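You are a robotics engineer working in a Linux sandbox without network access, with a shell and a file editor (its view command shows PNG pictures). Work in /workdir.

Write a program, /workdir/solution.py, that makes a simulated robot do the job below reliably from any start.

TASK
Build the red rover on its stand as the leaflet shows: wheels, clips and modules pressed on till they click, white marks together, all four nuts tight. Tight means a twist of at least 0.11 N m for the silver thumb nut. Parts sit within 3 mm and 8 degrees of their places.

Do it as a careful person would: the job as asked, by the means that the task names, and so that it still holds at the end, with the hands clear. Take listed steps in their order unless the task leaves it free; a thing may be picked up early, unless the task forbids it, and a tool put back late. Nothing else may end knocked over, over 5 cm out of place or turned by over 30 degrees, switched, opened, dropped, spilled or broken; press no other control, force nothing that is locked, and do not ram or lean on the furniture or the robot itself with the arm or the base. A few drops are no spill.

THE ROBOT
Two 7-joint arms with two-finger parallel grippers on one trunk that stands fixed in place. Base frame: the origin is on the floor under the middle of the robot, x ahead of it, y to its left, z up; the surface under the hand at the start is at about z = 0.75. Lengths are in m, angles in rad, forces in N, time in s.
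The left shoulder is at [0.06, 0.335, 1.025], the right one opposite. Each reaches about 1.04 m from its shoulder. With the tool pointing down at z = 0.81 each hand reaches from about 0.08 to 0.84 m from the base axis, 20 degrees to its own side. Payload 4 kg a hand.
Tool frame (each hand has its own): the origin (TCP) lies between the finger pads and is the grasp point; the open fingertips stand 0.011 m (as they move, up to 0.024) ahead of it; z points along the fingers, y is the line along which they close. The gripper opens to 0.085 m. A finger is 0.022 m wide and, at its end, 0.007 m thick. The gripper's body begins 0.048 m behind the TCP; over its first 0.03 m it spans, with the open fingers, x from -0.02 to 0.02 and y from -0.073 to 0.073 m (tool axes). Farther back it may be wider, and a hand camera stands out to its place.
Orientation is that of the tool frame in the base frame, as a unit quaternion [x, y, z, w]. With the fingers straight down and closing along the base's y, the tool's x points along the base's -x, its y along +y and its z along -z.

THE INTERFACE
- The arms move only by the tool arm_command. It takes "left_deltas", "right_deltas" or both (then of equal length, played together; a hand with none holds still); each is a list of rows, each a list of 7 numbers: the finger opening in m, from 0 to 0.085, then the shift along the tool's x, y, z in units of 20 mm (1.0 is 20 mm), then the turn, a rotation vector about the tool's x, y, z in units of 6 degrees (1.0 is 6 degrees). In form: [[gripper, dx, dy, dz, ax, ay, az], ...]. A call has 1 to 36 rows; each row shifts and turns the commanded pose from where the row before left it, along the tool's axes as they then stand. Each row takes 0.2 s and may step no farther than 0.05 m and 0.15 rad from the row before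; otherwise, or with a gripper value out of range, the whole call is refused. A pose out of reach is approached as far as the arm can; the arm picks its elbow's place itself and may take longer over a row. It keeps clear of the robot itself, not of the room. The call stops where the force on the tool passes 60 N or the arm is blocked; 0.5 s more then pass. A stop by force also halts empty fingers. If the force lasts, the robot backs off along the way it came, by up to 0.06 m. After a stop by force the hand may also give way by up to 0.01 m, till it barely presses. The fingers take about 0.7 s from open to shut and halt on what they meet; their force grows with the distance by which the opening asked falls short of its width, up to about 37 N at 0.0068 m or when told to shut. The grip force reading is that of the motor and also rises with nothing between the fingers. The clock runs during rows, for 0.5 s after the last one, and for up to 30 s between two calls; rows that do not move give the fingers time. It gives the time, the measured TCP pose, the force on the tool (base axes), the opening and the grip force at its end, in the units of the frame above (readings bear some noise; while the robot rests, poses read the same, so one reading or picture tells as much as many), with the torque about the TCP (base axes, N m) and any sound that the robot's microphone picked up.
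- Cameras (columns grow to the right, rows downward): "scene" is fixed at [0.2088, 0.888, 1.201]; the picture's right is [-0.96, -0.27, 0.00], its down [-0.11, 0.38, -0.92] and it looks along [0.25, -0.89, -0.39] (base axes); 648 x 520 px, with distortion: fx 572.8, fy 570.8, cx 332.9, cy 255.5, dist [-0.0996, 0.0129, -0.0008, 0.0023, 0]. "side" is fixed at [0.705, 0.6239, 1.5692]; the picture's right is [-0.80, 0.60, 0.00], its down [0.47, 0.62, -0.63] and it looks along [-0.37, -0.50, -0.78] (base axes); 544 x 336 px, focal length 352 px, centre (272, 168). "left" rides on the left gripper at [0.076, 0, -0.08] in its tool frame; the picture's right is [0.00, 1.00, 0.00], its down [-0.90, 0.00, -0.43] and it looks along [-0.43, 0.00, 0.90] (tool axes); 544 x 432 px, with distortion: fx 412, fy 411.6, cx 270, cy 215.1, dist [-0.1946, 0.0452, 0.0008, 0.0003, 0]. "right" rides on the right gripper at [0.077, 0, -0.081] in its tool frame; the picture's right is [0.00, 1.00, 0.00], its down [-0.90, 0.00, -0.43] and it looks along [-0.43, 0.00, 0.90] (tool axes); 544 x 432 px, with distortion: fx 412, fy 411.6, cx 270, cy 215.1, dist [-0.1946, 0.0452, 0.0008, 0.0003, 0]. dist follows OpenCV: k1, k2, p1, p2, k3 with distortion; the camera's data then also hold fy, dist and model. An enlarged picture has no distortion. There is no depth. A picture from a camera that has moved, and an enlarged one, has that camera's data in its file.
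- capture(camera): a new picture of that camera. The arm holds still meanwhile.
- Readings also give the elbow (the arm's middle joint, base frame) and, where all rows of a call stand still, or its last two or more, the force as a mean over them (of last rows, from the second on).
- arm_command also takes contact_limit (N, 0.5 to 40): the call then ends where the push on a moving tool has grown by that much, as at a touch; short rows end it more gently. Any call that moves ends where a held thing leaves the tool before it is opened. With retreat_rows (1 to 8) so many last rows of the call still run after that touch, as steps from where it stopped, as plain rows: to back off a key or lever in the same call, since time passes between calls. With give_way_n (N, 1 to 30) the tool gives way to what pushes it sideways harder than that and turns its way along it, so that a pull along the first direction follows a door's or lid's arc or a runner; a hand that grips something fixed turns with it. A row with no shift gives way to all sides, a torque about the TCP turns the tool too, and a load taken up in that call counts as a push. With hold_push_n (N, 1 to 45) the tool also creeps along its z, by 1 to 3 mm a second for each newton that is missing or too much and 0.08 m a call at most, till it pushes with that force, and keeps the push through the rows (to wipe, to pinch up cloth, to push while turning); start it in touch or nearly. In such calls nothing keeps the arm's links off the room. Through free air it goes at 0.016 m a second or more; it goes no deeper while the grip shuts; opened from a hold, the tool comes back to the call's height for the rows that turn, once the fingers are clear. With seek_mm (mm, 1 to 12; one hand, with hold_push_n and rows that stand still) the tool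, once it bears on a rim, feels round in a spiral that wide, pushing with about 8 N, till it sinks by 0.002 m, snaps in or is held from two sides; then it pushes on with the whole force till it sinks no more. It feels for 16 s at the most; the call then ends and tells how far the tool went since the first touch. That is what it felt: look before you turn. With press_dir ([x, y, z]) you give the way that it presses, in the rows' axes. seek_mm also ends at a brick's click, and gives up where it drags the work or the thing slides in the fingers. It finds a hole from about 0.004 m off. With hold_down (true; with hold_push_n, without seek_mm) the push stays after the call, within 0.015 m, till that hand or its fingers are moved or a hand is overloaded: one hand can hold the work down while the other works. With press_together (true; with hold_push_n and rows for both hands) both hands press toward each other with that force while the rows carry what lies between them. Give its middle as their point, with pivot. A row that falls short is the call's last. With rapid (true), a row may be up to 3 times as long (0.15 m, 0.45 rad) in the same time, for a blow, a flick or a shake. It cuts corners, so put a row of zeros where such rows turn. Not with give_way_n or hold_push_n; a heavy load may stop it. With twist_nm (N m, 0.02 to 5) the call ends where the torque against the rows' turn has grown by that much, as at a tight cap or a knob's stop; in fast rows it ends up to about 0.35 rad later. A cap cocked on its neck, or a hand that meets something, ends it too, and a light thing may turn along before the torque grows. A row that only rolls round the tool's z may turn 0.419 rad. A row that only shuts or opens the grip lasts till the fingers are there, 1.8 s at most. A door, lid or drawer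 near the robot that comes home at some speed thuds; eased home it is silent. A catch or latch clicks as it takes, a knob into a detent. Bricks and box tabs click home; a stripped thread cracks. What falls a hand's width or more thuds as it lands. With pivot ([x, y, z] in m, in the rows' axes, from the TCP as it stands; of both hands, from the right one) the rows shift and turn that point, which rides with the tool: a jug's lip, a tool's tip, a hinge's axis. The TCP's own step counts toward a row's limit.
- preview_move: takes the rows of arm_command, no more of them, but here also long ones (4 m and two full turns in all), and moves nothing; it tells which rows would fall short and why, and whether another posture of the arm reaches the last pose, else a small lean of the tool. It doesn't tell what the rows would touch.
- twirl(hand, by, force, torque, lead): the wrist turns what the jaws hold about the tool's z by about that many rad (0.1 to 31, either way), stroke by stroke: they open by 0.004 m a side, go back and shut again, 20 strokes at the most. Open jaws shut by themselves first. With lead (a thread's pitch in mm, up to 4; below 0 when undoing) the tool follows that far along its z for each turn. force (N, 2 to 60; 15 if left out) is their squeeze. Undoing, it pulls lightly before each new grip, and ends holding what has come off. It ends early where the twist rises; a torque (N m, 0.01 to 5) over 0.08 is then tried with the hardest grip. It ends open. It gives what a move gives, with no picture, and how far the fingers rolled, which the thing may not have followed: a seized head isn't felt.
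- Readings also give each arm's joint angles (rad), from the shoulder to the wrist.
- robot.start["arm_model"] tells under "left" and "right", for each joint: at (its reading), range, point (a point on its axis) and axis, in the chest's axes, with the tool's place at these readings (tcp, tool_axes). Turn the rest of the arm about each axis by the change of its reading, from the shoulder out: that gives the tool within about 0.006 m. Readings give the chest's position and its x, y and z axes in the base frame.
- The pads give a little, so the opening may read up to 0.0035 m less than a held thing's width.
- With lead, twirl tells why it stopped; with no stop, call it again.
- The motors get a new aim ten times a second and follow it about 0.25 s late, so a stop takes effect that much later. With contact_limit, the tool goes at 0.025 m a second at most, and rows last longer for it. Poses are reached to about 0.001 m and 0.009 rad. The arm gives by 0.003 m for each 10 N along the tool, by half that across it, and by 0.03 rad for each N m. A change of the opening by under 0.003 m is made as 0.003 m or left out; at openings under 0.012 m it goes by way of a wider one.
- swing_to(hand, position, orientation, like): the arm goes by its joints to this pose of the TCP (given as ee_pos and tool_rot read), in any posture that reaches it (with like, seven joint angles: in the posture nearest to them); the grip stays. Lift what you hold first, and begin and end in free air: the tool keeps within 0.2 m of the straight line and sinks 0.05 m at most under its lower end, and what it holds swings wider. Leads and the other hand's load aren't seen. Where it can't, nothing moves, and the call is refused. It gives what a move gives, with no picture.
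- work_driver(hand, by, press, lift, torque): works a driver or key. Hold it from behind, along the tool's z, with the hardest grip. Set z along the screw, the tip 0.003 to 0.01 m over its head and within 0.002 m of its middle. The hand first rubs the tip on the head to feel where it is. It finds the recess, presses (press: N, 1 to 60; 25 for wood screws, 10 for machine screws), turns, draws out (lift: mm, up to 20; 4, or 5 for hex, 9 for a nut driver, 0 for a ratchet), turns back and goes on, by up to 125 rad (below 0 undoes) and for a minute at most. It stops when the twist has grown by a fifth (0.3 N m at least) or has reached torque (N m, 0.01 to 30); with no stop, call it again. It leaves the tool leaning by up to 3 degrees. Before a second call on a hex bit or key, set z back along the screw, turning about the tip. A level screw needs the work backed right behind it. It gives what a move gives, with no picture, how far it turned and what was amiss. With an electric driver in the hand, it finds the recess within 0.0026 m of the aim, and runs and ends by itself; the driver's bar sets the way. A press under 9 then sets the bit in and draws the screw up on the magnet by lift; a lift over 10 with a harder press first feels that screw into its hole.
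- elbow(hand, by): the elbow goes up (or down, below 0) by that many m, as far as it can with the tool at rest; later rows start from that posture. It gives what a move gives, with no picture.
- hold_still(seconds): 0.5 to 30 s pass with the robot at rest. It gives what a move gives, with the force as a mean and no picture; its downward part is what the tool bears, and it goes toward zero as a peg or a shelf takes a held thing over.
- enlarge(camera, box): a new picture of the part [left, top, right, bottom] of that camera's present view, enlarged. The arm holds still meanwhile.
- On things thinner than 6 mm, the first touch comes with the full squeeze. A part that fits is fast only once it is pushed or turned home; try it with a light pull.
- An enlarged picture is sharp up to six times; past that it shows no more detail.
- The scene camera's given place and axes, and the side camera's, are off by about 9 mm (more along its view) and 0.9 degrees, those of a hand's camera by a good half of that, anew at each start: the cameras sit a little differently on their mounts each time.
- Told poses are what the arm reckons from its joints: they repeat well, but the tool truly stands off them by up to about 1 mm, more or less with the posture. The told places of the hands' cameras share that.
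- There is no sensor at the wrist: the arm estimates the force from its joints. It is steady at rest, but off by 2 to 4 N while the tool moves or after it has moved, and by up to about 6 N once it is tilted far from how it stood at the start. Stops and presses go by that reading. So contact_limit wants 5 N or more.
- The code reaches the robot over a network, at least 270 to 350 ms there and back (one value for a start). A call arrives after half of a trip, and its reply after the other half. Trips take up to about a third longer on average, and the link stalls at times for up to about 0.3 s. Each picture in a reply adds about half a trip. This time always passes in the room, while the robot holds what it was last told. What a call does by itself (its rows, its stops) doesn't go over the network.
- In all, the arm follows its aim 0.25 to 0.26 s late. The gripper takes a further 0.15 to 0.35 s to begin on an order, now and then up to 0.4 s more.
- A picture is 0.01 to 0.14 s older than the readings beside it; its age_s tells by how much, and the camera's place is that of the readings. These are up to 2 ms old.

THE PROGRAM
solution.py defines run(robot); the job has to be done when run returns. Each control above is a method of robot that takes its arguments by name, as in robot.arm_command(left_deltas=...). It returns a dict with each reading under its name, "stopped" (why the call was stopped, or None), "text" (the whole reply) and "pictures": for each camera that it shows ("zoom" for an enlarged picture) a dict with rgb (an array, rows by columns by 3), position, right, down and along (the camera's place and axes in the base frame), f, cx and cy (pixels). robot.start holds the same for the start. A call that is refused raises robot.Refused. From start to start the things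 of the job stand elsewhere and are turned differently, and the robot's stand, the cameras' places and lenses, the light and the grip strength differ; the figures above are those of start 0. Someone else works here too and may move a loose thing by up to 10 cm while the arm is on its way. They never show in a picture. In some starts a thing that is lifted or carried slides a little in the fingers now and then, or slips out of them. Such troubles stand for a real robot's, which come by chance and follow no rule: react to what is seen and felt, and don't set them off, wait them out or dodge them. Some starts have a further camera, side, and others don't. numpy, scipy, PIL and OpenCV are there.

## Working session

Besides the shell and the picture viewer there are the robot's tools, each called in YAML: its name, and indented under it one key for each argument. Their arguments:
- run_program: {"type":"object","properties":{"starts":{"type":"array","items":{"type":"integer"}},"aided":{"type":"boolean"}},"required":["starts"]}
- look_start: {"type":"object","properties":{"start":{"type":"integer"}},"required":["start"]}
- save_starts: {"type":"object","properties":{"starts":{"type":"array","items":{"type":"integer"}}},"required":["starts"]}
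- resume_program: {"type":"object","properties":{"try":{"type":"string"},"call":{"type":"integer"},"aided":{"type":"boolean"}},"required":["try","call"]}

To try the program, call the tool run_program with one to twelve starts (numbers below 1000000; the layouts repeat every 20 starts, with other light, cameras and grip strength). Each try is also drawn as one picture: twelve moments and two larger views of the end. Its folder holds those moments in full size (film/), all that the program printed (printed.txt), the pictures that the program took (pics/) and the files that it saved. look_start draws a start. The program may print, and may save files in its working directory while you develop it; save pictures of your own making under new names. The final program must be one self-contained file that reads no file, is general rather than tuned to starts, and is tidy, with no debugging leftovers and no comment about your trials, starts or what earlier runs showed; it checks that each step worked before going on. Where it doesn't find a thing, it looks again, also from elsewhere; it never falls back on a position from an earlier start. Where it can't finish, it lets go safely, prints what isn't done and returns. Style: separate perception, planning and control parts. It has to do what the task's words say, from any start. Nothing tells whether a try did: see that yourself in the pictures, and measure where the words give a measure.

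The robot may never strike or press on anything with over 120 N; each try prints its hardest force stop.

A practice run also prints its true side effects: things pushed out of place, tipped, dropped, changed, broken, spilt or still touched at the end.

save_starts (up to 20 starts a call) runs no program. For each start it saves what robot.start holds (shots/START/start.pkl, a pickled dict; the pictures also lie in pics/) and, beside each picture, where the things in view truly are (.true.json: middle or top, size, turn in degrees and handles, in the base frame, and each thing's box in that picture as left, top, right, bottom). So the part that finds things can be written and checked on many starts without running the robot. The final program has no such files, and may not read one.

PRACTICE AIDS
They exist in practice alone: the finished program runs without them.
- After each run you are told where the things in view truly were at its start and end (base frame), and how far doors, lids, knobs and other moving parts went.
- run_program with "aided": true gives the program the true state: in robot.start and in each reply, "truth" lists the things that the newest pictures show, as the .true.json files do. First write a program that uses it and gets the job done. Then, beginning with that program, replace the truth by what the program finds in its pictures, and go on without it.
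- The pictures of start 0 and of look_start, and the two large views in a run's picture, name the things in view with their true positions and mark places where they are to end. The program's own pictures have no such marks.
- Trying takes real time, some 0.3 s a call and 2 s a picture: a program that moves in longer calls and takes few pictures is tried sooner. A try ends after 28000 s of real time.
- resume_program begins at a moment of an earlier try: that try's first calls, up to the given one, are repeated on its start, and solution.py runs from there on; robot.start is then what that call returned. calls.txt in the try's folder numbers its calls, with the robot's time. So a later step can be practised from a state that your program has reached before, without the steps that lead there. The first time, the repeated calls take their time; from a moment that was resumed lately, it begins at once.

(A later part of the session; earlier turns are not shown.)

run_program:
  starts: [140,144,146,147,148,149,150,153,155,157,158,159]

```text
start 140: the program ran to its end; ended at 2720 s after 800 calls; force stops 0; side effects: none; picture: runs/032_start140/film.png
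truly, at the start (base frame, m): gear motor middle [0.303, 0.011, 0.77], turned 82.0 degrees; gear motor middle [0.539, 0.11, 0.775], turned -70.0 degrees; rover battery middle [0.465, 0.185, 0.766], turned 180.0 degrees; deck spacer middle [0.505, 0.408, 0.771], turned -57.0 degrees; deck spacer middle [0.396, 0.436, 0.771], turned -84.0 degrees; deck spacer middle [0.469, 0.256, 0.776], turned 40.0 degrees; deck spacer middle [0.478, 0.294, 0.776], turned 83.0 degrees; rover deck middle [0.557, -0.402, 0.777], turned 80.0 degrees; drive wheel middle [0.384, -0.17, 0.766], turned -70.0 degrees; drive wheel middle [0.441, 0.11, 0.766], turned 32.0 degrees; motor clip middle [0.317, -0.204, 0.766], turned -105.0 degrees; motor clip middle [0.316, -0.07, 0.766], turned -104.0 degrees; silver thumb nut middle [0.635, 0.33, 0.757], turned -138.0 degrees; silver thumb nut middle [0.496, 0.359, 0.762], turned -88.0 degrees; silver thumb nut middle [0.661, 0.243, 0.757], turned 122.0 degrees; silver thumb nut middle [0.359, 0.296, 0.762], turned -14.0 degrees
truly, at the end (base frame, m): gear motor middle [0.495, 0.027, 0.792], turned -180.0 degrees; gear motor middle [0.496, -0.086, 0.792], turned -180.0 degrees; rover battery middle [0.44, -0.03, 0.792], turned 0.0 degrees; deck spacer middle [0.548, -0.077, 0.802], turned 119.0 degrees; deck spacer middle [0.376, -0.078, 0.802], turned 98.0 degrees; deck spacer middle [0.547, 0.019, 0.802], turned -160.0 degrees; deck spacer middle [0.375, 0.018, 0.802], turned -92.0 degrees; rover deck middle [0.461, -0.029, 0.835], turned -180.0 degrees; drive wheel middle [0.517, -0.107, 0.791], turned -10.0 degrees; drive wheel middle [0.517, 0.047, 0.791], turned 170.0 degrees; motor clip middle [0.498, -0.076, 0.795], turned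 0.0 degrees; motor clip middle [0.498, 0.016, 0.795], turned 0.0 degrees; silver thumb nut middle [0.548, -0.078, 0.834], turned -16.0 degrees; silver thumb nut middle [0.376, 0.018, 0.834], turned -150.0 degrees; silver thumb nut middle [0.376, -0.078, 0.834], turned -96.0 degrees; line sensor middle [0.38, -0.03, 0.79], turned -180.0 degrees
Trying again: the spacer has left the fingers.
Trying again: the deck is not where it was.
Trying again: the controller has left the fingers.
The rover is built.

start 144: the program ran to its end; ended at 2404 s after 724 calls; force stops 0; side effects: none; picture: runs/032_start144/film.png
truly, at the start (base frame, m): gear motor middle [0.487, -0.122, 0.775], turned -123.0 degrees; gear motor middle [0.437, 0.134, 0.775], turned -93.0 degrees; rover battery middle [0.321, 0.247, 0.766], turned -148.0 degrees; deck spacer middle [0.413, 0.278, 0.776], turned -13.0 degrees; deck spacer middle [0.455, 0.482, 0.771], turned -23.0 degrees; deck spacer middle [0.512, 0.429, 0.776], turned 58.0 degrees; deck spacer middle [0.605, 0.342, 0.771], turned 98.0 degrees; rover deck middle [0.433, -0.407, 0.773], turned 137.0 degrees; drive wheel middle [0.34, -0.13, 0.766], turned -90.0 degrees; drive wheel middle [0.504, 0.236, 0.766], turned -149.0 degrees; motor clip middle [0.273, -0.023, 0.766], turned 99.0 degrees; motor clip middle [0.426, 0.204, 0.761], turned 129.0 degrees; silver thumb nut middle [0.325, 0.378, 0.762], turned -165.0 degrees; silver thumb nut middle [0.28, 0.458, 0.757], turned 174.0 degrees; silver thumb nut middle [0.408, 0.418, 0.762], turned -154.0 degrees; silver thumb nut middle [0.521, 0.329, 0.762], turned -68.0 degrees
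truly, at the end (base frame, m): gear motor middle [0.445, -0.035, 0.792], turned 180.0 degrees; gear motor middle [0.445, 0.077, 0.792], turned 180.0 degrees; rover battery middle [0.389, 0.021, 0.792], turned 180.0 degrees; deck spacer middle [0.325, 0.069, 0.802], turned -139.0 degrees; deck spacer middle [0.497, 0.069, 0.802], turned -35.0 degrees; deck spacer middle [0.497, -0.027, 0.802], turned -119.0 degrees; deck spacer middle [0.326, -0.027, 0.802], turned 96.0 degrees; rover deck middle [0.41, 0.021, 0.835], turned 180.0 degrees; drive wheel middle [0.466, -0.056, 0.791], turned -1.0 degrees; drive wheel middle [0.467, 0.098, 0.791], turned 177.0 degrees; motor clip middle [0.447, 0.067, 0.795], turned 179.0 degrees; motor clip middle [0.447, -0.025, 0.795], turned 0.0 degrees; silver thumb nut middle [0.325, -0.027, 0.834], turned -35.0 degrees; silver thumb nut middle [0.325, 0.069, 0.834], turned -20.0 degrees; silver thumb nut middle [0.497, -0.027, 0.834], turned -15.0 degrees; silver thumb nut middle [0.497, 0.069, 0.834], turned 100.0 degrees
Trying again: the right arm has no free way.
The rover is built.

start 146: the program ran to its end; ended at 2843 s after 846 calls; force stops 0; side effects: none; picture: runs/032_start146/film.png
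truly, at the start (base frame, m): gear motor middle [0.506, -0.317, 0.775], turned 100.0 degrees; gear motor middle [0.424, 0.144, 0.775], turned 180.0 degrees; rover battery middle [0.252, 0.337, 0.761], turned 85.0 degrees; deck spacer middle [0.493, 0.321, 0.776], turned 76.0 degrees; deck spacer middle [0.303, 0.236, 0.776], turned 48.0 degrees; deck spacer middle [0.363, 0.359, 0.771], turned 51.0 degrees; deck spacer middle [0.418, 0.215, 0.776], turned 146.0 degrees; rover deck middle [0.439, -0.473, 0.776], turned 12.0 degrees; drive wheel middle [0.34, -0.23, 0.766], turned -90.0 degrees; drive wheel middle [0.319, 0.04, 0.766], turned -50.0 degrees; motor clip middle [0.252, -0.091, 0.756], turned 114.0 degrees; motor clip middle [0.497, 0.011, 0.761], turned -152.0 degrees; silver thumb nut middle [0.424, 0.278, 0.762], turned 42.0 degrees; silver thumb nut middle [0.652, 0.224, 0.757], turned -125.0 degrees; silver thumb nut middle [0.452, 0.396, 0.757], turned -125.0 degrees; silver thumb nut middle [0.561, 0.271, 0.757], turned -49.0 degrees
truly, at the end (base frame, m): gear motor middle [0.445, -0.136, 0.792], turned 180.0 degrees; gear motor middle [0.445, -0.024, 0.792], turned 180.0 degrees; rover battery middle [0.39, -0.08, 0.792], turned 180.0 degrees; deck spacer middle [0.497, -0.032, 0.802], turned -3.0 degrees; deck spacer middle [0.325, -0.127, 0.802], turned 140.0 degrees; deck spacer middle [0.497, -0.128, 0.802], turned 7.0 degrees; deck spacer middle [0.326, -0.031, 0.802], turned -34.0 degrees; rover deck middle [0.411, -0.08, 0.835], turned 180.0 degrees; drive wheel middle [0.467, -0.003, 0.791], turned -179.0 degrees; drive wheel middle [0.466, -0.157, 0.791], turned -2.0 degrees; motor clip middle [0.447, -0.034, 0.795], turned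 180.0 degrees; motor clip middle [0.447, -0.126, 0.795], turned 0.0 degrees; silver thumb nut middle [0.497, -0.128, 0.834], turned 69.0 degrees; silver thumb nut middle [0.497, -0.032, 0.834], turned 156.0 degrees; silver thumb nut middle [0.325, -0.128, 0.834], turned 151.0 degrees; silver thumb nut middle [0.325, -0.032, 0.834], turned -15.0 degrees
Trying again: the deck is not where it was.
Trying again: the nut has left the fingers.
Trying again: the nut has left the fingers.
Trying again: the controller is not where it was.
The rover is built.

start 147: the program ran to its end; ended at 2567 s after 792 calls; force stops 0; side effects: none; picture: runs/032_start147/film.png
truly, at the start (base frame, m): gear motor middle [0.495, -0.292, 0.775], turned -90.0 degrees; gear motor middle [0.418, 0.073, 0.775], turned -105.0 degrees; rover battery middle [0.486, 0.116, 0.766], turned -177.0 degrees; deck spacer middle [0.281, 0.17, 0.776], turned 92.0 degrees; deck spacer middle [0.502, 0.253, 0.776], turned 151.0 degrees; deck spacer middle [0.527, 0.338, 0.771], turned 174.0 degrees; deck spacer middle [0.375, 0.202, 0.776], turned 107.0 degrees; rover deck middle [0.42, -0.527, 0.775], turned -18.0 degrees; drive wheel middle [0.34, -0.28, 0.766], turned -90.0 degrees; drive wheel middle [0.34, 0.02, 0.766], turned -90.0 degrees; motor clip middle [0.34, -0.337, 0.761], turned 170.0 degrees; motor clip middle [0.431, -0.236, 0.761], turned 88.0 degrees; silver thumb nut middle [0.424, 0.237, 0.762], turned 8.0 degrees; silver thumb nut middle [0.318, 0.185, 0.762], turned -146.0 degrees; silver thumb nut middle [0.426, 0.134, 0.762], turned 102.0 degrees; silver thumb nut middle [0.538, 0.263, 0.762], turned -105.0 degrees
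truly, at the end (base frame, m): gear motor middle [0.446, -0.074, 0.792], turned 180.0 degrees; gear motor middle [0.446, -0.186, 0.792], turned 180.0 degrees; rover battery middle [0.39, -0.13, 0.792], turned 0.0 degrees; deck spacer middle [0.498, -0.179, 0.802], turned 93.0 degrees; deck spacer middle [0.327, -0.082, 0.802], turned 17.0 degrees; deck spacer middle [0.498, -0.083, 0.802], turned 124.0 degrees; deck spacer middle [0.326, -0.178, 0.802], turned -117.0 degrees; rover deck middle [0.412, -0.13, 0.835], turned 179.0 degrees; drive wheel middle [0.467, -0.207, 0.792], turned -1.0 degrees; drive wheel middle [0.468, -0.053, 0.791], turned -180.0 degrees; motor clip middle [0.448, -0.176, 0.795], turned 0.0 degrees; motor clip middle [0.448, -0.084, 0.795], turned -1.0 degrees; silver thumb nut middle [0.498, -0.083, 0.834], turned 80.0 degrees; silver thumb nut middle [0.326, -0.178, 0.834], turned -84.0 degrees; silver thumb nut middle [0.498, -0.179, 0.834], turned 157.0 degrees; silver thumb nut middle [0.326, -0.082, 0.834], turned 64.0 degrees
Trying again: the spacer is not where it was.
Trying again: the deck is not where it was.
Trying again: the nut could not be gripped.
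The rover is built.

start 148: the program ran to its end; ended at 2466 s after 785 calls; force stops 0; side effects: none; picture: runs/032_start148/film.png
truly, at the start (base frame, m): gear motor middle [0.614, -0.325, 0.775], turned 121.0 degrees; gear motor middle [0.61, -0.013, 0.775], turned 85.0 degrees; rover battery middle [0.535, -0.011, 0.766], turned 30.0 degrees; deck spacer middle [0.494, 0.257, 0.771], turned 127.0 degrees; deck spacer middle [0.409, 0.218, 0.776], turned 113.0 degrees; deck spacer middle [0.6, 0.168, 0.776], turned 60.0 degrees; deck spacer middle [0.387, 0.117, 0.776], turned 174.0 degrees; rover deck middle [0.507, -0.554, 0.778], turned 98.0 degrees; drive wheel middle [0.415, -0.331, 0.766], turned 105.0 degrees; drive wheel middle [0.44, -0.03, 0.766], turned -90.0 degrees; motor clip middle [0.627, -0.094, 0.761], turned -104.0 degrees; motor clip middle [0.388, 0.073, 0.761], turned -177.0 degrees; silver thumb nut middle [0.659, 0.13, 0.759], turned -172.0 degrees; silver thumb nut middle [0.361, 0.182, 0.759], turned 123.0 degrees; silver thumb nut middle [0.663, 0.092, 0.757], turned -91.0 degrees; silver thumb nut middle [0.514, 0.172, 0.762], turned 5.0 degrees
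truly, at the end (base frame, m): gear motor middle [0.546, -0.237, 0.792], turned 180.0 degrees; gear motor middle [0.546, -0.125, 0.792], turned 180.0 degrees; rover battery middle [0.49, -0.181, 0.792], turned 0.0 degrees; deck spacer middle [0.427, -0.133, 0.802], turned 77.0 degrees; deck spacer middle [0.427, -0.229, 0.802], turned 174.0 degrees; deck spacer middle [0.598, -0.229, 0.802], turned 28.0 degrees; deck spacer middle [0.598, -0.133, 0.802], turned -21.0 degrees; rover deck middle [0.512, -0.181, 0.835], turned 180.0 degrees; drive wheel middle [0.567, -0.258, 0.791], turned 3.0 degrees; drive wheel middle [0.567, -0.104, 0.791], turned -173.0 degrees; motor clip middle [0.548, -0.135, 0.795], turned 0.0 degrees; silver thumb nut middle [0.426, -0.229, 0.834], turned -41.0 degrees; silver thumb nut middle [0.426, -0.133, 0.834], turned 79.0 degrees; silver thumb nut middle [0.598, -0.133, 0.834], turned -32.0 degrees; silver thumb nut middle [0.598, -0.229, 0.834], turned 71.0 degrees; line sensor middle [0.43, -0.181, 0.79], turned -180.0 degrees
Trying again: the wheel could not be gripped.
The rover is built.

start 149: the program ran to its end; ended at 2350 s after 713 calls; force stops 0; side effects: none; picture: runs/032_start149/film.png
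truly, at the start (base frame, m): gear motor middle [0.509, -0.245, 0.775], turned 119.0 degrees; gear motor middle [0.307, -0.015, 0.775], turned 127.0 degrees; rover battery middle [0.397, 0.097, 0.766], turned 2.0 degrees; deck spacer middle [0.258, 0.29, 0.771], turned -88.0 degrees; deck spacer middle [0.349, 0.14, 0.776], turned 91.0 degrees; deck spacer middle [0.475, 0.218, 0.776], turned 50.0 degrees; deck spacer middle [0.515, 0.235, 0.776], turned 121.0 degrees; rover deck middle [0.368, -0.519, 0.776], turned -92.0 degrees; drive wheel middle [0.34, -0.28, 0.766], turned -90.0 degrees; drive wheel middle [0.394, -0.007, 0.766], turned -38.0 degrees; motor clip middle [0.272, -0.232, 0.766], turned -84.0 degrees; motor clip middle [0.552, -0.038, 0.766], turned -79.0 degrees; silver thumb nut middle [0.324, 0.279, 0.762], turned -36.0 degrees; silver thumb nut middle [0.425, 0.237, 0.762], turned -78.0 degrees; silver thumb nut middle [0.424, 0.277, 0.762], turned 173.0 degrees; silver thumb nut middle [0.657, 0.196, 0.757], turned 76.0 degrees
truly, at the end (base frame, m): gear motor middle [0.445, -0.074, 0.792], turned -180.0 degrees; gear motor middle [0.446, -0.186, 0.792], turned 180.0 degrees; rover battery middle [0.39, -0.13, 0.792], turned 0.0 degrees; deck spacer middle [0.326, -0.083, 0.802], turned 111.0 degrees; deck spacer middle [0.327, -0.178, 0.802], turned 143.0 degrees; deck spacer middle [0.497, -0.082, 0.802], turned -52.0 degrees; deck spacer middle [0.498, -0.177, 0.802], turned -29.0 degrees; rover deck middle [0.411, -0.13, 0.835], turned -180.0 degrees; drive wheel middle [0.467, -0.207, 0.791], turned -2.0 degrees; drive wheel middle [0.467, -0.053, 0.791], turned 179.0 degrees; motor clip middle [0.448, -0.084, 0.795], turned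 0.0 degrees; motor clip middle [0.448, -0.176, 0.795], turned 179.0 degrees; silver thumb nut middle [0.498, -0.178, 0.834], turned 39.0 degrees; silver thumb nut middle [0.498, -0.082, 0.834], turned 76.0 degrees; silver thumb nut middle [0.326, -0.082, 0.834], turned 136.0 degrees; silver thumb nut middle [0.326, -0.178, 0.834], turned -80.0 degrees
Trying again: the right arm has no free way.
The rover is built.

start 150: the program ran to its end; ended at 2302 s after 723 calls; force stops 0; side effects: none; picture: runs/032_start150/film.png
truly, at the start (base frame, m): gear motor middle [0.512, -0.182, 0.775], turned -171.0 degrees; gear motor middle [0.518, 0.161, 0.775], turned 64.0 degrees; rover battery middle [0.415, 0.215, 0.766], turned 180.0 degrees; deck spacer middle [0.56, 0.326, 0.771], turned -91.0 degrees; deck spacer middle [0.336, 0.394, 0.776], turned -8.0 degrees; deck spacer middle [0.258, 0.292, 0.771], turned -87.0 degrees; deck spacer middle [0.442, 0.457, 0.771], turned 78.0 degrees; rover deck middle [0.34, -0.365, 0.779], turned 0.0 degrees; drive wheel middle [0.318, -0.119, 0.766], turned 144.0 degrees; drive wheel middle [0.34, 0.15, 0.766], turned -90.0 degrees; motor clip middle [0.35, -0.241, 0.761], turned 86.0 degrees; motor clip middle [0.531, 0.101, 0.761], turned 84.0 degrees; silver thumb nut middle [0.376, 0.455, 0.757], turned 47.0 degrees; silver thumb nut middle [0.616, 0.339, 0.757], turned 75.0 degrees; silver thumb nut middle [0.295, 0.386, 0.762], turned -67.0 degrees; silver thumb nut middle [0.539, 0.266, 0.762], turned 178.0 degrees
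truly, at the end (base frame, m): gear motor middle [0.445, -0.056, 0.792], turned 180.0 degrees; gear motor middle [0.445, 0.056, 0.792], turned 180.0 degrees; rover battery middle [0.389, 0.0, 0.792], turned 0.0 degrees; deck spacer middle [0.326, -0.047, 0.802], turned -30.0 degrees; deck spacer middle [0.326, 0.048, 0.802], turned -158.0 degrees; deck spacer middle [0.497, -0.048, 0.802], turned 17.0 degrees; deck spacer middle [0.498, 0.048, 0.802], turned -105.0 degrees; rover deck middle [0.412, 0.001, 0.835], turned 180.0 degrees; drive wheel middle [0.466, -0.077, 0.791], turned 14.0 degrees; drive wheel middle [0.467, 0.077, 0.791], turned -177.0 degrees; motor clip middle [0.448, 0.046, 0.795], turned 0.0 degrees; motor clip middle [0.447, -0.046, 0.795], turned 0.0 degrees; silver thumb nut middle [0.325, -0.048, 0.834], turned 76.0 degrees; silver thumb nut middle [0.497, -0.048, 0.834], turned -57.0 degrees; silver thumb nut middle [0.498, 0.048, 0.834], turned -103.0 degrees; silver thumb nut middle [0.326, 0.048, 0.834], turned 134.0 degrees
The rover is built.

start 153: the program ran to its end; ended at 2631 s after 800 calls; force stops 0; side effects: none; picture: runs/032_start153/film.png
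truly, at the start (base frame, m): gear motor middle [0.495, -0.242, 0.775], turned -90.0 degrees; gear motor middle [0.499, 0.137, 0.775], turned -122.0 degrees; rover battery middle [0.412, 0.149, 0.766], turned 154.0 degrees; deck spacer middle [0.381, 0.356, 0.771], turned -171.0 degrees; deck spacer middle [0.448, 0.329, 0.776], turned 120.0 degrees; deck spacer middle [0.288, 0.396, 0.771], turned 5.0 degrees; deck spacer middle [0.281, 0.184, 0.776], turned -126.0 degrees; rover deck middle [0.347, -0.487, 0.775], turned -75.0 degrees; drive wheel middle [0.335, -0.254, 0.766], turned 180.0 degrees; drive wheel middle [0.313, 0.05, 0.766], turned -129.0 degrees; motor clip middle [0.524, 0.014, 0.761], turned -7.0 degrees; motor clip middle [0.454, 0.073, 0.761], turned -141.0 degrees; silver thumb nut middle [0.352, 0.304, 0.762], turned 156.0 degrees; silver thumb nut middle [0.491, 0.325, 0.762], turned 174.0 degrees; silver thumb nut middle [0.261, 0.277, 0.759], turned -95.0 degrees; silver thumb nut middle [0.531, 0.302, 0.762], turned -150.0 degrees
truly, at the end (base frame, m): gear motor middle [0.445, -0.024, 0.792], turned 180.0 degrees; gear motor middle [0.445, -0.136, 0.792], turned 180.0 degrees; rover battery middle [0.39, -0.08, 0.792], turned 0.0 degrees; deck spacer middle [0.498, -0.128, 0.802], turned 179.0 degrees; deck spacer middle [0.325, -0.032, 0.802], turned 4.0 degrees; deck spacer middle [0.497, -0.032, 0.802], turned 153.0 degrees; deck spacer middle [0.326, -0.128, 0.802], turned -7.0 degrees; rover deck middle [0.411, -0.079, 0.835], turned -180.0 degrees; drive wheel middle [0.466, -0.003, 0.791], turned 0.0 degrees; drive wheel middle [0.466, -0.157, 0.791], turned 1.0 degrees; motor clip middle [0.448, -0.126, 0.795], turned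 180.0 degrees; motor clip middle [0.448, -0.034, 0.795], turned 180.0 degrees; silver thumb nut middle [0.326, -0.128, 0.834], turned -51.0 degrees; silver thumb nut middle [0.326, -0.032, 0.834], turned 48.0 degrees; silver thumb nut middle [0.498, -0.128, 0.834], turned 128.0 degrees; silver thumb nut middle [0.498, -0.032, 0.834], turned -19.0 degrees
Trying again: the nut is not where it was.
Trying again: the controller is not where it was.
The rover is built.

start 155: the program ran to its end; ended at 2543 s after 812 calls; force stops 0; side effects: none; picture: runs/032_start155/film.png
truly, at the start (base frame, m): gear motor middle [0.357, -0.103, 0.77], turned 90.0 degrees; gear motor middle [0.596, 0.063, 0.775], turned -171.0 degrees; rover battery middle [0.515, 0.035, 0.766], turned 180.0 degrees; deck spacer middle [0.668, 0.182, 0.771], turned -85.0 degrees; deck spacer middle [0.392, 0.183, 0.776], turned -108.0 degrees; deck spacer middle [0.626, 0.187, 0.776], turned -136.0 degrees; deck spacer middle [0.544, 0.196, 0.776], turned -161.0 degrees; rover deck middle [0.44, -0.554, 0.778], turned 159.0 degrees; drive wheel middle [0.44, -0.33, 0.766], turned -90.0 degrees; drive wheel middle [0.44, -0.03, 0.766], turned -90.0 degrees; motor clip middle [0.651, -0.41, 0.766], turned 72.0 degrees; motor clip middle [0.347, 0.051, 0.756], turned -155.0 degrees; silver thumb nut middle [0.501, 0.312, 0.757], turned -67.0 degrees; silver thumb nut middle [0.39, 0.221, 0.762], turned 8.0 degrees; silver thumb nut middle [0.588, 0.256, 0.757], turned -127.0 degrees; silver thumb nut middle [0.485, 0.259, 0.757], turned 87.0 degrees
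truly, at the end (base frame, m): gear motor middle [0.547, -0.125, 0.792], turned -180.0 degrees; gear motor middle [0.547, -0.237, 0.792], turned -180.0 degrees; rover battery middle [0.491, -0.181, 0.792], turned 0.0 degrees; deck spacer middle [0.6, -0.229, 0.802], turned -47.0 degrees; deck spacer middle [0.428, -0.229, 0.802], turned -48.0 degrees; deck spacer middle [0.6, -0.133, 0.802], turned 158.0 degrees; deck spacer middle [0.428, -0.133, 0.802], turned -96.0 degrees; rover deck middle [0.514, -0.181, 0.835], turned 180.0 degrees; drive wheel middle [0.568, -0.258, 0.791], turned -8.0 degrees; drive wheel middle [0.568, -0.104, 0.791], turned -171.0 degrees; motor clip middle [0.549, -0.135, 0.795], turned -180.0 degrees; motor clip middle [0.549, -0.227, 0.795], turned 0.0 degrees; silver thumb nut middle [0.599, -0.229, 0.834], turned -21.0 degrees; silver thumb nut middle [0.599, -0.133, 0.834], turned -118.0 degrees; silver thumb nut middle [0.427, -0.133, 0.834], turned 137.0 degrees; silver thumb nut middle [0.427, -0.229, 0.834], turned 171.0 degrees
Trying again: the nut did not come tight (the grip shut on nothing).
Trying again: the nut did not come tight (the grip shut on nothing).
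The rover is built.

start 157: the program ran to its end; ended at 2323 s after 721 calls; force stops 0; side effects: none; picture: runs/032_start157/film.png
truly, at the start (base frame, m): gear motor middle [0.495, -0.342, 0.775], turned -90.0 degrees; gear motor middle [0.498, 0.01, 0.775], turned -36.0 degrees; rover battery middle [0.415, 0.035, 0.766], turned 180.0 degrees; deck spacer middle [0.288, 0.179, 0.776], turned 178.0 degrees; deck spacer middle [0.284, 0.082, 0.776], turned -25.0 degrees; deck spacer middle [0.492, 0.225, 0.776], turned -139.0 degrees; deck spacer middle [0.655, 0.203, 0.771], turned 109.0 degrees; rover deck middle [0.394, -0.6, 0.772], turned -1.0 degrees; drive wheel middle [0.34, -0.33, 0.766], turned -90.0 degrees; drive wheel middle [0.326, -0.028, 0.766], turned -11.0 degrees; motor clip middle [0.467, -0.284, 0.761], turned 52.0 degrees; motor clip middle [0.519, -0.047, 0.761], turned 47.0 degrees; silver thumb nut middle [0.281, 0.251, 0.757], turned -39.0 degrees; silver thumb nut middle [0.427, 0.149, 0.762], turned -71.0 degrees; silver thumb nut middle [0.493, 0.178, 0.762], turned 65.0 degrees; silver thumb nut middle [0.359, 0.173, 0.762], turned -70.0 degrees
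truly, at the end (base frame, m): gear motor middle [0.445, -0.238, 0.792], turned 180.0 degrees; gear motor middle [0.446, -0.126, 0.792], turned 180.0 degrees; rover battery middle [0.39, -0.182, 0.792], turned 0.0 degrees; deck spacer middle [0.326, -0.23, 0.802], turned -150.0 degrees; deck spacer middle [0.327, -0.134, 0.802], turned 62.0 degrees; deck spacer middle [0.498, -0.135, 0.802], turned 116.0 degrees; deck spacer middle [0.498, -0.231, 0.802], turned 96.0 degrees; rover deck middle [0.413, -0.183, 0.835], turned 180.0 degrees; drive wheel middle [0.467, -0.259, 0.791], turned -3.0 degrees; drive wheel middle [0.467, -0.105, 0.791], turned 179.0 degrees; motor clip middle [0.448, -0.228, 0.795], turned -179.0 degrees; motor clip middle [0.448, -0.136, 0.795], turned 0.0 degrees; silver thumb nut middle [0.326, -0.23, 0.834], turned -71.0 degrees; silver thumb nut middle [0.498, -0.134, 0.834], turned -165.0 degrees; silver thumb nut middle [0.498, -0.23, 0.834], turned 138.0 degrees; silver thumb nut middle [0.326, -0.134, 0.834], turned 66.0 degrees
Trying again: the clip is not where it was.
The rover is built.

start 158: the program ran to its end; ended at 2302 s after 699 calls; force stops 0; side effects: none; picture: runs/032_start158/film.png
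truly, at the start (base frame, m): gear motor middle [0.545, -0.292, 0.775], turned -90.0 degrees; gear motor middle [0.613, 0.112, 0.77], turned -91.0 degrees; rover battery middle [0.465, 0.085, 0.766], turned 180.0 degrees; deck spacer middle [0.539, 0.136, 0.776], turned -67.0 degrees; deck spacer middle [0.475, 0.309, 0.771], turned -116.0 degrees; deck spacer middle [0.528, 0.258, 0.776], turned 62.0 degrees; deck spacer middle [0.432, 0.264, 0.776], turned -76.0 degrees; rover deck middle [0.476, -0.503, 0.779], turned -97.0 degrees; drive wheel middle [0.39, -0.28, 0.766], turned -90.0 degrees; drive wheel middle [0.395, -0.011, 0.766], turned -150.0 degrees; motor clip middle [0.604, -0.053, 0.766], turned 91.0 degrees; motor clip middle [0.358, 0.066, 0.761], turned 82.0 degrees; silver thumb nut middle [0.49, 0.197, 0.762], turned 86.0 degrees; silver thumb nut middle [0.577, 0.235, 0.762], turned 162.0 degrees; silver thumb nut middle [0.667, 0.2, 0.757], turned 19.0 degrees; silver thumb nut middle [0.359, 0.25, 0.762], turned 116.0 degrees
truly, at the end (base frame, m): gear motor middle [0.496, -0.074, 0.792], turned 180.0 degrees; gear motor middle [0.496, -0.186, 0.792], turned 180.0 degrees; rover battery middle [0.44, -0.13, 0.792], turned 180.0 degrees; deck spacer middle [0.548, -0.178, 0.802], turned -87.0 degrees; deck spacer middle [0.375, -0.082, 0.802], turned -66.0 degrees; deck spacer middle [0.548, -0.083, 0.802], turned 130.0 degrees; deck spacer middle [0.376, -0.179, 0.802], turned 83.0 degrees; rover deck middle [0.461, -0.129, 0.835], turned 180.0 degrees; drive wheel middle [0.517, -0.207, 0.792], turned 0.0 degrees; drive wheel middle [0.517, -0.053, 0.791], turned -174.0 degrees; motor clip middle [0.498, -0.084, 0.795], turned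 0.0 degrees; motor clip middle [0.498, -0.176, 0.795], turned -180.0 degrees; silver thumb nut middle [0.548, -0.083, 0.834], turned 15.0 degrees; silver thumb nut middle [0.376, -0.178, 0.834], turned 97.0 degrees; silver thumb nut middle [0.376, -0.082, 0.834], turned 47.0 degrees; silver thumb nut middle [0.548, -0.179, 0.834], turned 129.0 degrees
The rover is built.

start 159: the program ran to its end; ended at 2374 s after 717 calls; force stops 0; side effects: none; picture: runs/032_start159/film.png
truly, at the start (base frame, m): gear motor middle [0.495, -0.192, 0.775], turned -90.0 degrees; gear motor middle [0.506, 0.123, 0.775], turned 156.0 degrees; rover battery middle [0.464, 0.199, 0.766], turned 81.0 degrees; deck spacer middle [0.459, 0.327, 0.776], turned -139.0 degrees; deck spacer middle [0.41, 0.231, 0.776], turned -161.0 degrees; deck spacer middle [0.258, 0.388, 0.771], turned -24.0 degrees; deck spacer middle [0.418, 0.284, 0.776], turned 29.0 degrees; rover deck middle [0.483, -0.415, 0.777], turned -144.0 degrees; drive wheel middle [0.327, -0.165, 0.766], turned 18.0 degrees; drive wheel middle [0.337, 0.085, 0.766], turned 168.0 degrees; motor clip middle [0.553, -0.039, 0.766], turned 119.0 degrees; motor clip middle [0.53, 0.181, 0.761], turned -72.0 degrees; silver thumb nut middle [0.409, 0.376, 0.762], turned -127.0 degrees; silver thumb nut middle [0.367, 0.231, 0.762], turned -66.0 degrees; silver thumb nut middle [0.344, 0.354, 0.762], turned 108.0 degrees; silver thumb nut middle [0.62, 0.228, 0.757], turned 162.0 degrees
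truly, at the end (base frame, m): gear motor middle [0.445, -0.086, 0.792], turned 180.0 degrees; gear motor middle [0.446, 0.026, 0.792], turned 180.0 degrees; rover battery middle [0.39, -0.03, 0.792], turned 0.0 degrees; deck spacer middle [0.498, -0.078, 0.802], turned 150.0 degrees; deck spacer middle [0.498, 0.018, 0.802], turned 174.0 degrees; deck spacer middle [0.326, -0.077, 0.802], turned 52.0 degrees; deck spacer middle [0.327, 0.019, 0.802], turned -133.0 degrees; rover deck middle [0.412, -0.029, 0.835], turned 179.0 degrees; drive wheel middle [0.467, 0.047, 0.791], turned 92.0 degrees; drive wheel middle [0.467, -0.107, 0.791], turned 169.0 degrees; motor clip middle [0.448, 0.016, 0.795], turned 180.0 degrees; motor clip middle [0.448, -0.076, 0.795], turned 0.0 degrees; silver thumb nut middle [0.326, 0.019, 0.834], turned -28.0 degrees; silver thumb nut middle [0.498, -0.078, 0.834], turned 66.0 degrees; silver thumb nut middle [0.326, -0.077, 0.834], turned 147.0 degrees; silver thumb nut middle [0.498, 0.018, 0.834], turned -123.0 degrees
Trying again: the motor has left the fingers.
The rover is built.
```

```bash
cd /workdir; cat dev/chk.py; cat dev/mont.py; ls runs/032_start159 runs/032_start159/film; grep -n "log(" solution.py; grep -h "hardest\|force" runs/032_*/printed.txt | head
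```

```text
"""chk.py run_prefix starts...: the program's own last close pictures of the line sensor and the sonar in their seats -> view/a.png"""
import sys,glob,os,json,pickle;sys.path.insert(0,'/workdir/dev')
import importlib.util
spec=importlib.util.spec_from_file_location('S','/workdir/dev/solution_027.py');S=importlib.util.module_from_spec(spec);spec.loader.exec_module(S)
globals().update(vars(S))
from PIL import Image,ImageDraw
def views(run):
    fs=[f for f in glob.glob(f'/workdir/runs/{run}/pics/*.png') if not os.path.basename(f).startswith('000')]
    for f in sorted(fs,key=lambda p:int(os.path.basename(p).split('_')[0])):
        j=json.load(open(f[:-3]+'json'));j['rgb']=np.array(Image.open(f).convert('RGB'));v=View(j);v.name=os.path.basename(f)[:-4];yield v
def crop(v,p,r,size=260):
    u,w=v.project(p);h=r*v.scale(p);return Image.fromarray(v.rgb).crop((int(u-h),int(w-h),int(u+h),int(w+h))).resize((size,size),Image.LANCZOS)
def chassis(n): n%=20;return pickle.load(open(f'/workdir/dev/seen{n+20 if n in(1,2,3) else n}.pkl','rb'))[-1]
if sys.argv[0].endswith('chk.py'):
    ns=list(map(int,sys.argv[2:]));M=Image.new('RGB',(6*260,260*((2*len(ns)+5)//6)));k=0
    for n in ns:
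        V=list(views(f'{sys.argv[1]}_start{n}'));C=chassis(n)
        def inside(v,p): u=v.project(p);return (u>30).all() and (u<v.size-30).all() and np.linalg.norm(v.eye-p)<.26 and (p-v.eye)@v.T[:3,2]>0
        p=apply(C,np.array([LINE_SEAT,0,14])*MM)
        def green(v): a=np.array(crop(v,p,.012,32)).astype(int);return ((a[...,1]>a[...,0]+25)&(a[...,1]>a[...,2]+5)).mean()
        q=apply(C,np.array([SONAR_SEAT,0,62])*MM)
        for pt,c in ((p,[v for v in V if inside(v,p) and green(v)>.08]),(q,[v for v in V if inside(v,q)])):
            if c: im=crop(c[-1],pt,.04);ImageDraw.Draw(im).text((3,3),f'{n} {c[-1].name}',fill=(255,0,255));M.paste(im,(k%6*260,k//6*260))
            k+=1
    M.save('/workdir/view/a.png')
import sys
from PIL import Image, ImageDraw
# usage: mont.py out cols scale rot files...
out,cols,sc,rot=sys.argv[1],int(sys.argv[2]),float(sys.argv[3]),int(sys.argv[4])
ims=[Image.open(f).convert('RGB') for f in sys.argv[5:]]
ims=[i.rotate(rot,expand=True).resize((int(i.width*sc),int(i.height*sc)),Image.LANCZOS) for i in ims]
w=max(i.width for i in ims);h=max(i.height for i in ims)
M=Image.new('RGB',(w*cols,h*((len(ims)+cols-1)//cols)))
for k,i in enumerate(ims):
    M.paste(i,((k%cols)*w,(k//cols)*h)); ImageDraw.Draw(M).text(((k%cols)*w+3,(k//cols)*h+3),sys.argv[5+k].split('/')[-1][:-4],fill=(255,0,255))
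M.save(out)
runs/032_start159:
calls.txt
film
film.png
pics
printed.txt
solution.py

runs/032_start159/film:
00_0s.png
01_45s.png
02_105s.png
03_237s.png
04_365s.png
05_513s.png
06_732s.png
07_1001s.png
08_1353s.png
09_1739s.png
10_2076s.png
11_2374s.png
803:    rounds = max(0, math.ceil(math.log(max(widest, 2) / 2, 1.4))) + 3
```

View /workdir/runs/032_start159/film.png

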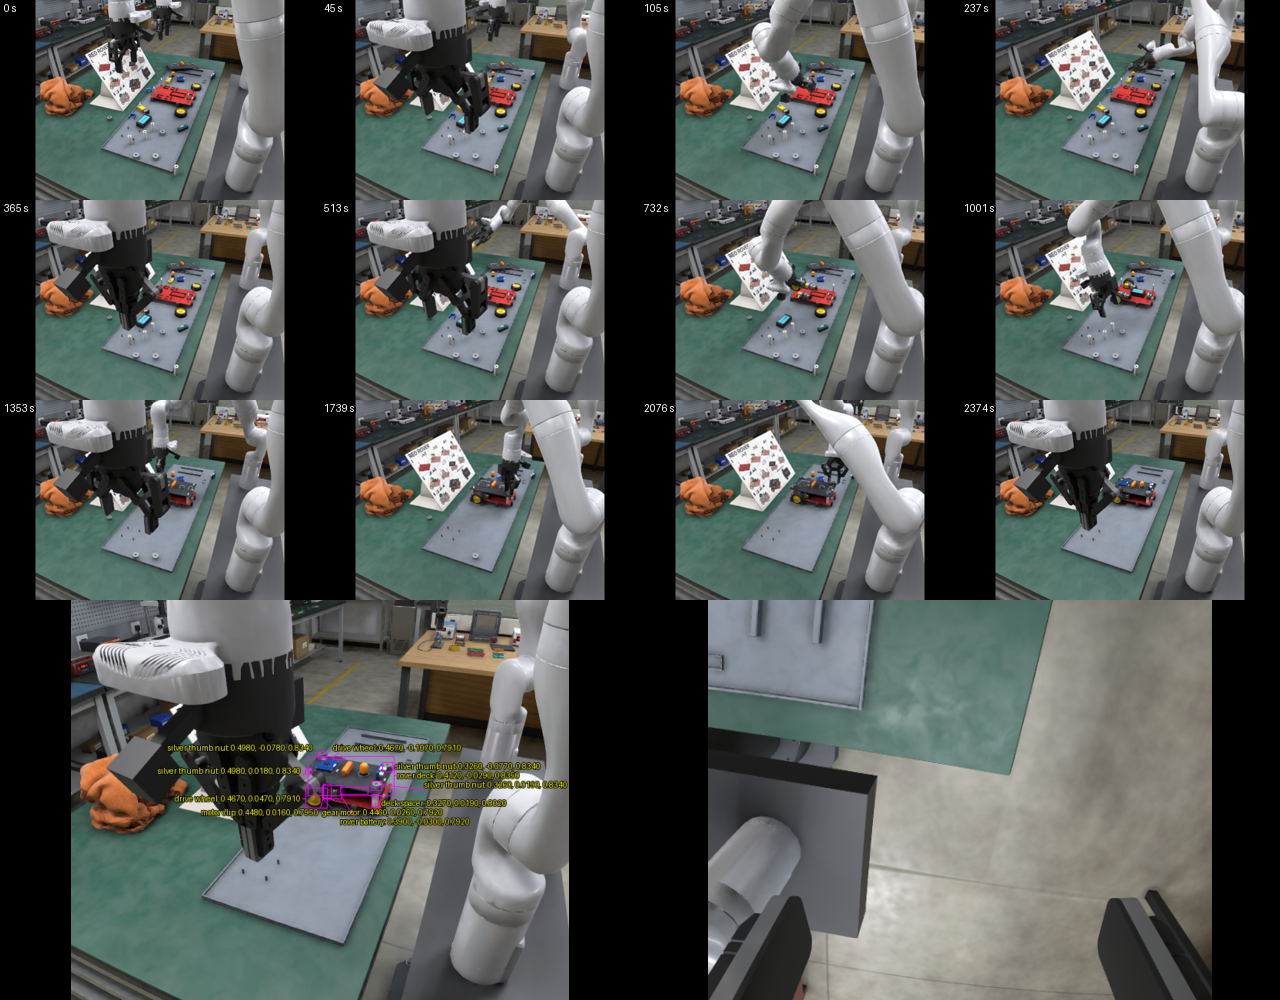

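```bash
cd /workdir; export OMP_NUM_THREADS=1; S="140 144 146 147 148 149 150 153 155 157 158 159"; F=$(for n in $S; do ls runs/032_start$n/pics/*.png | sort -t/ -k4 -n | awk -F/ '{split($4,a,"_"); print a[1]+0, $0}' | sort -n | tail -1 | cut -d' ' -f2; done); echo $F; python3 dev/mont.py view/b.png 4 0.9 0 $F; python3 dev/chk.py 032 $S
```

```text
runs/032_start140/pics/861_right.png runs/032_start144/pics/781_right.png runs/032_start146/pics/907_right.png runs/032_start147/pics/854_right.png runs/032_start148/pics/846_right.png runs/032_start149/pics/771_right.png runs/032_start150/pics/781_right.png runs/032_start153/pics/861_right.png runs/032_start155/pics/876_right.png runs/032_start157/pics/781_right.png runs/032_start158/pics/759_right.png runs/032_start159/pics/774_right.png
```

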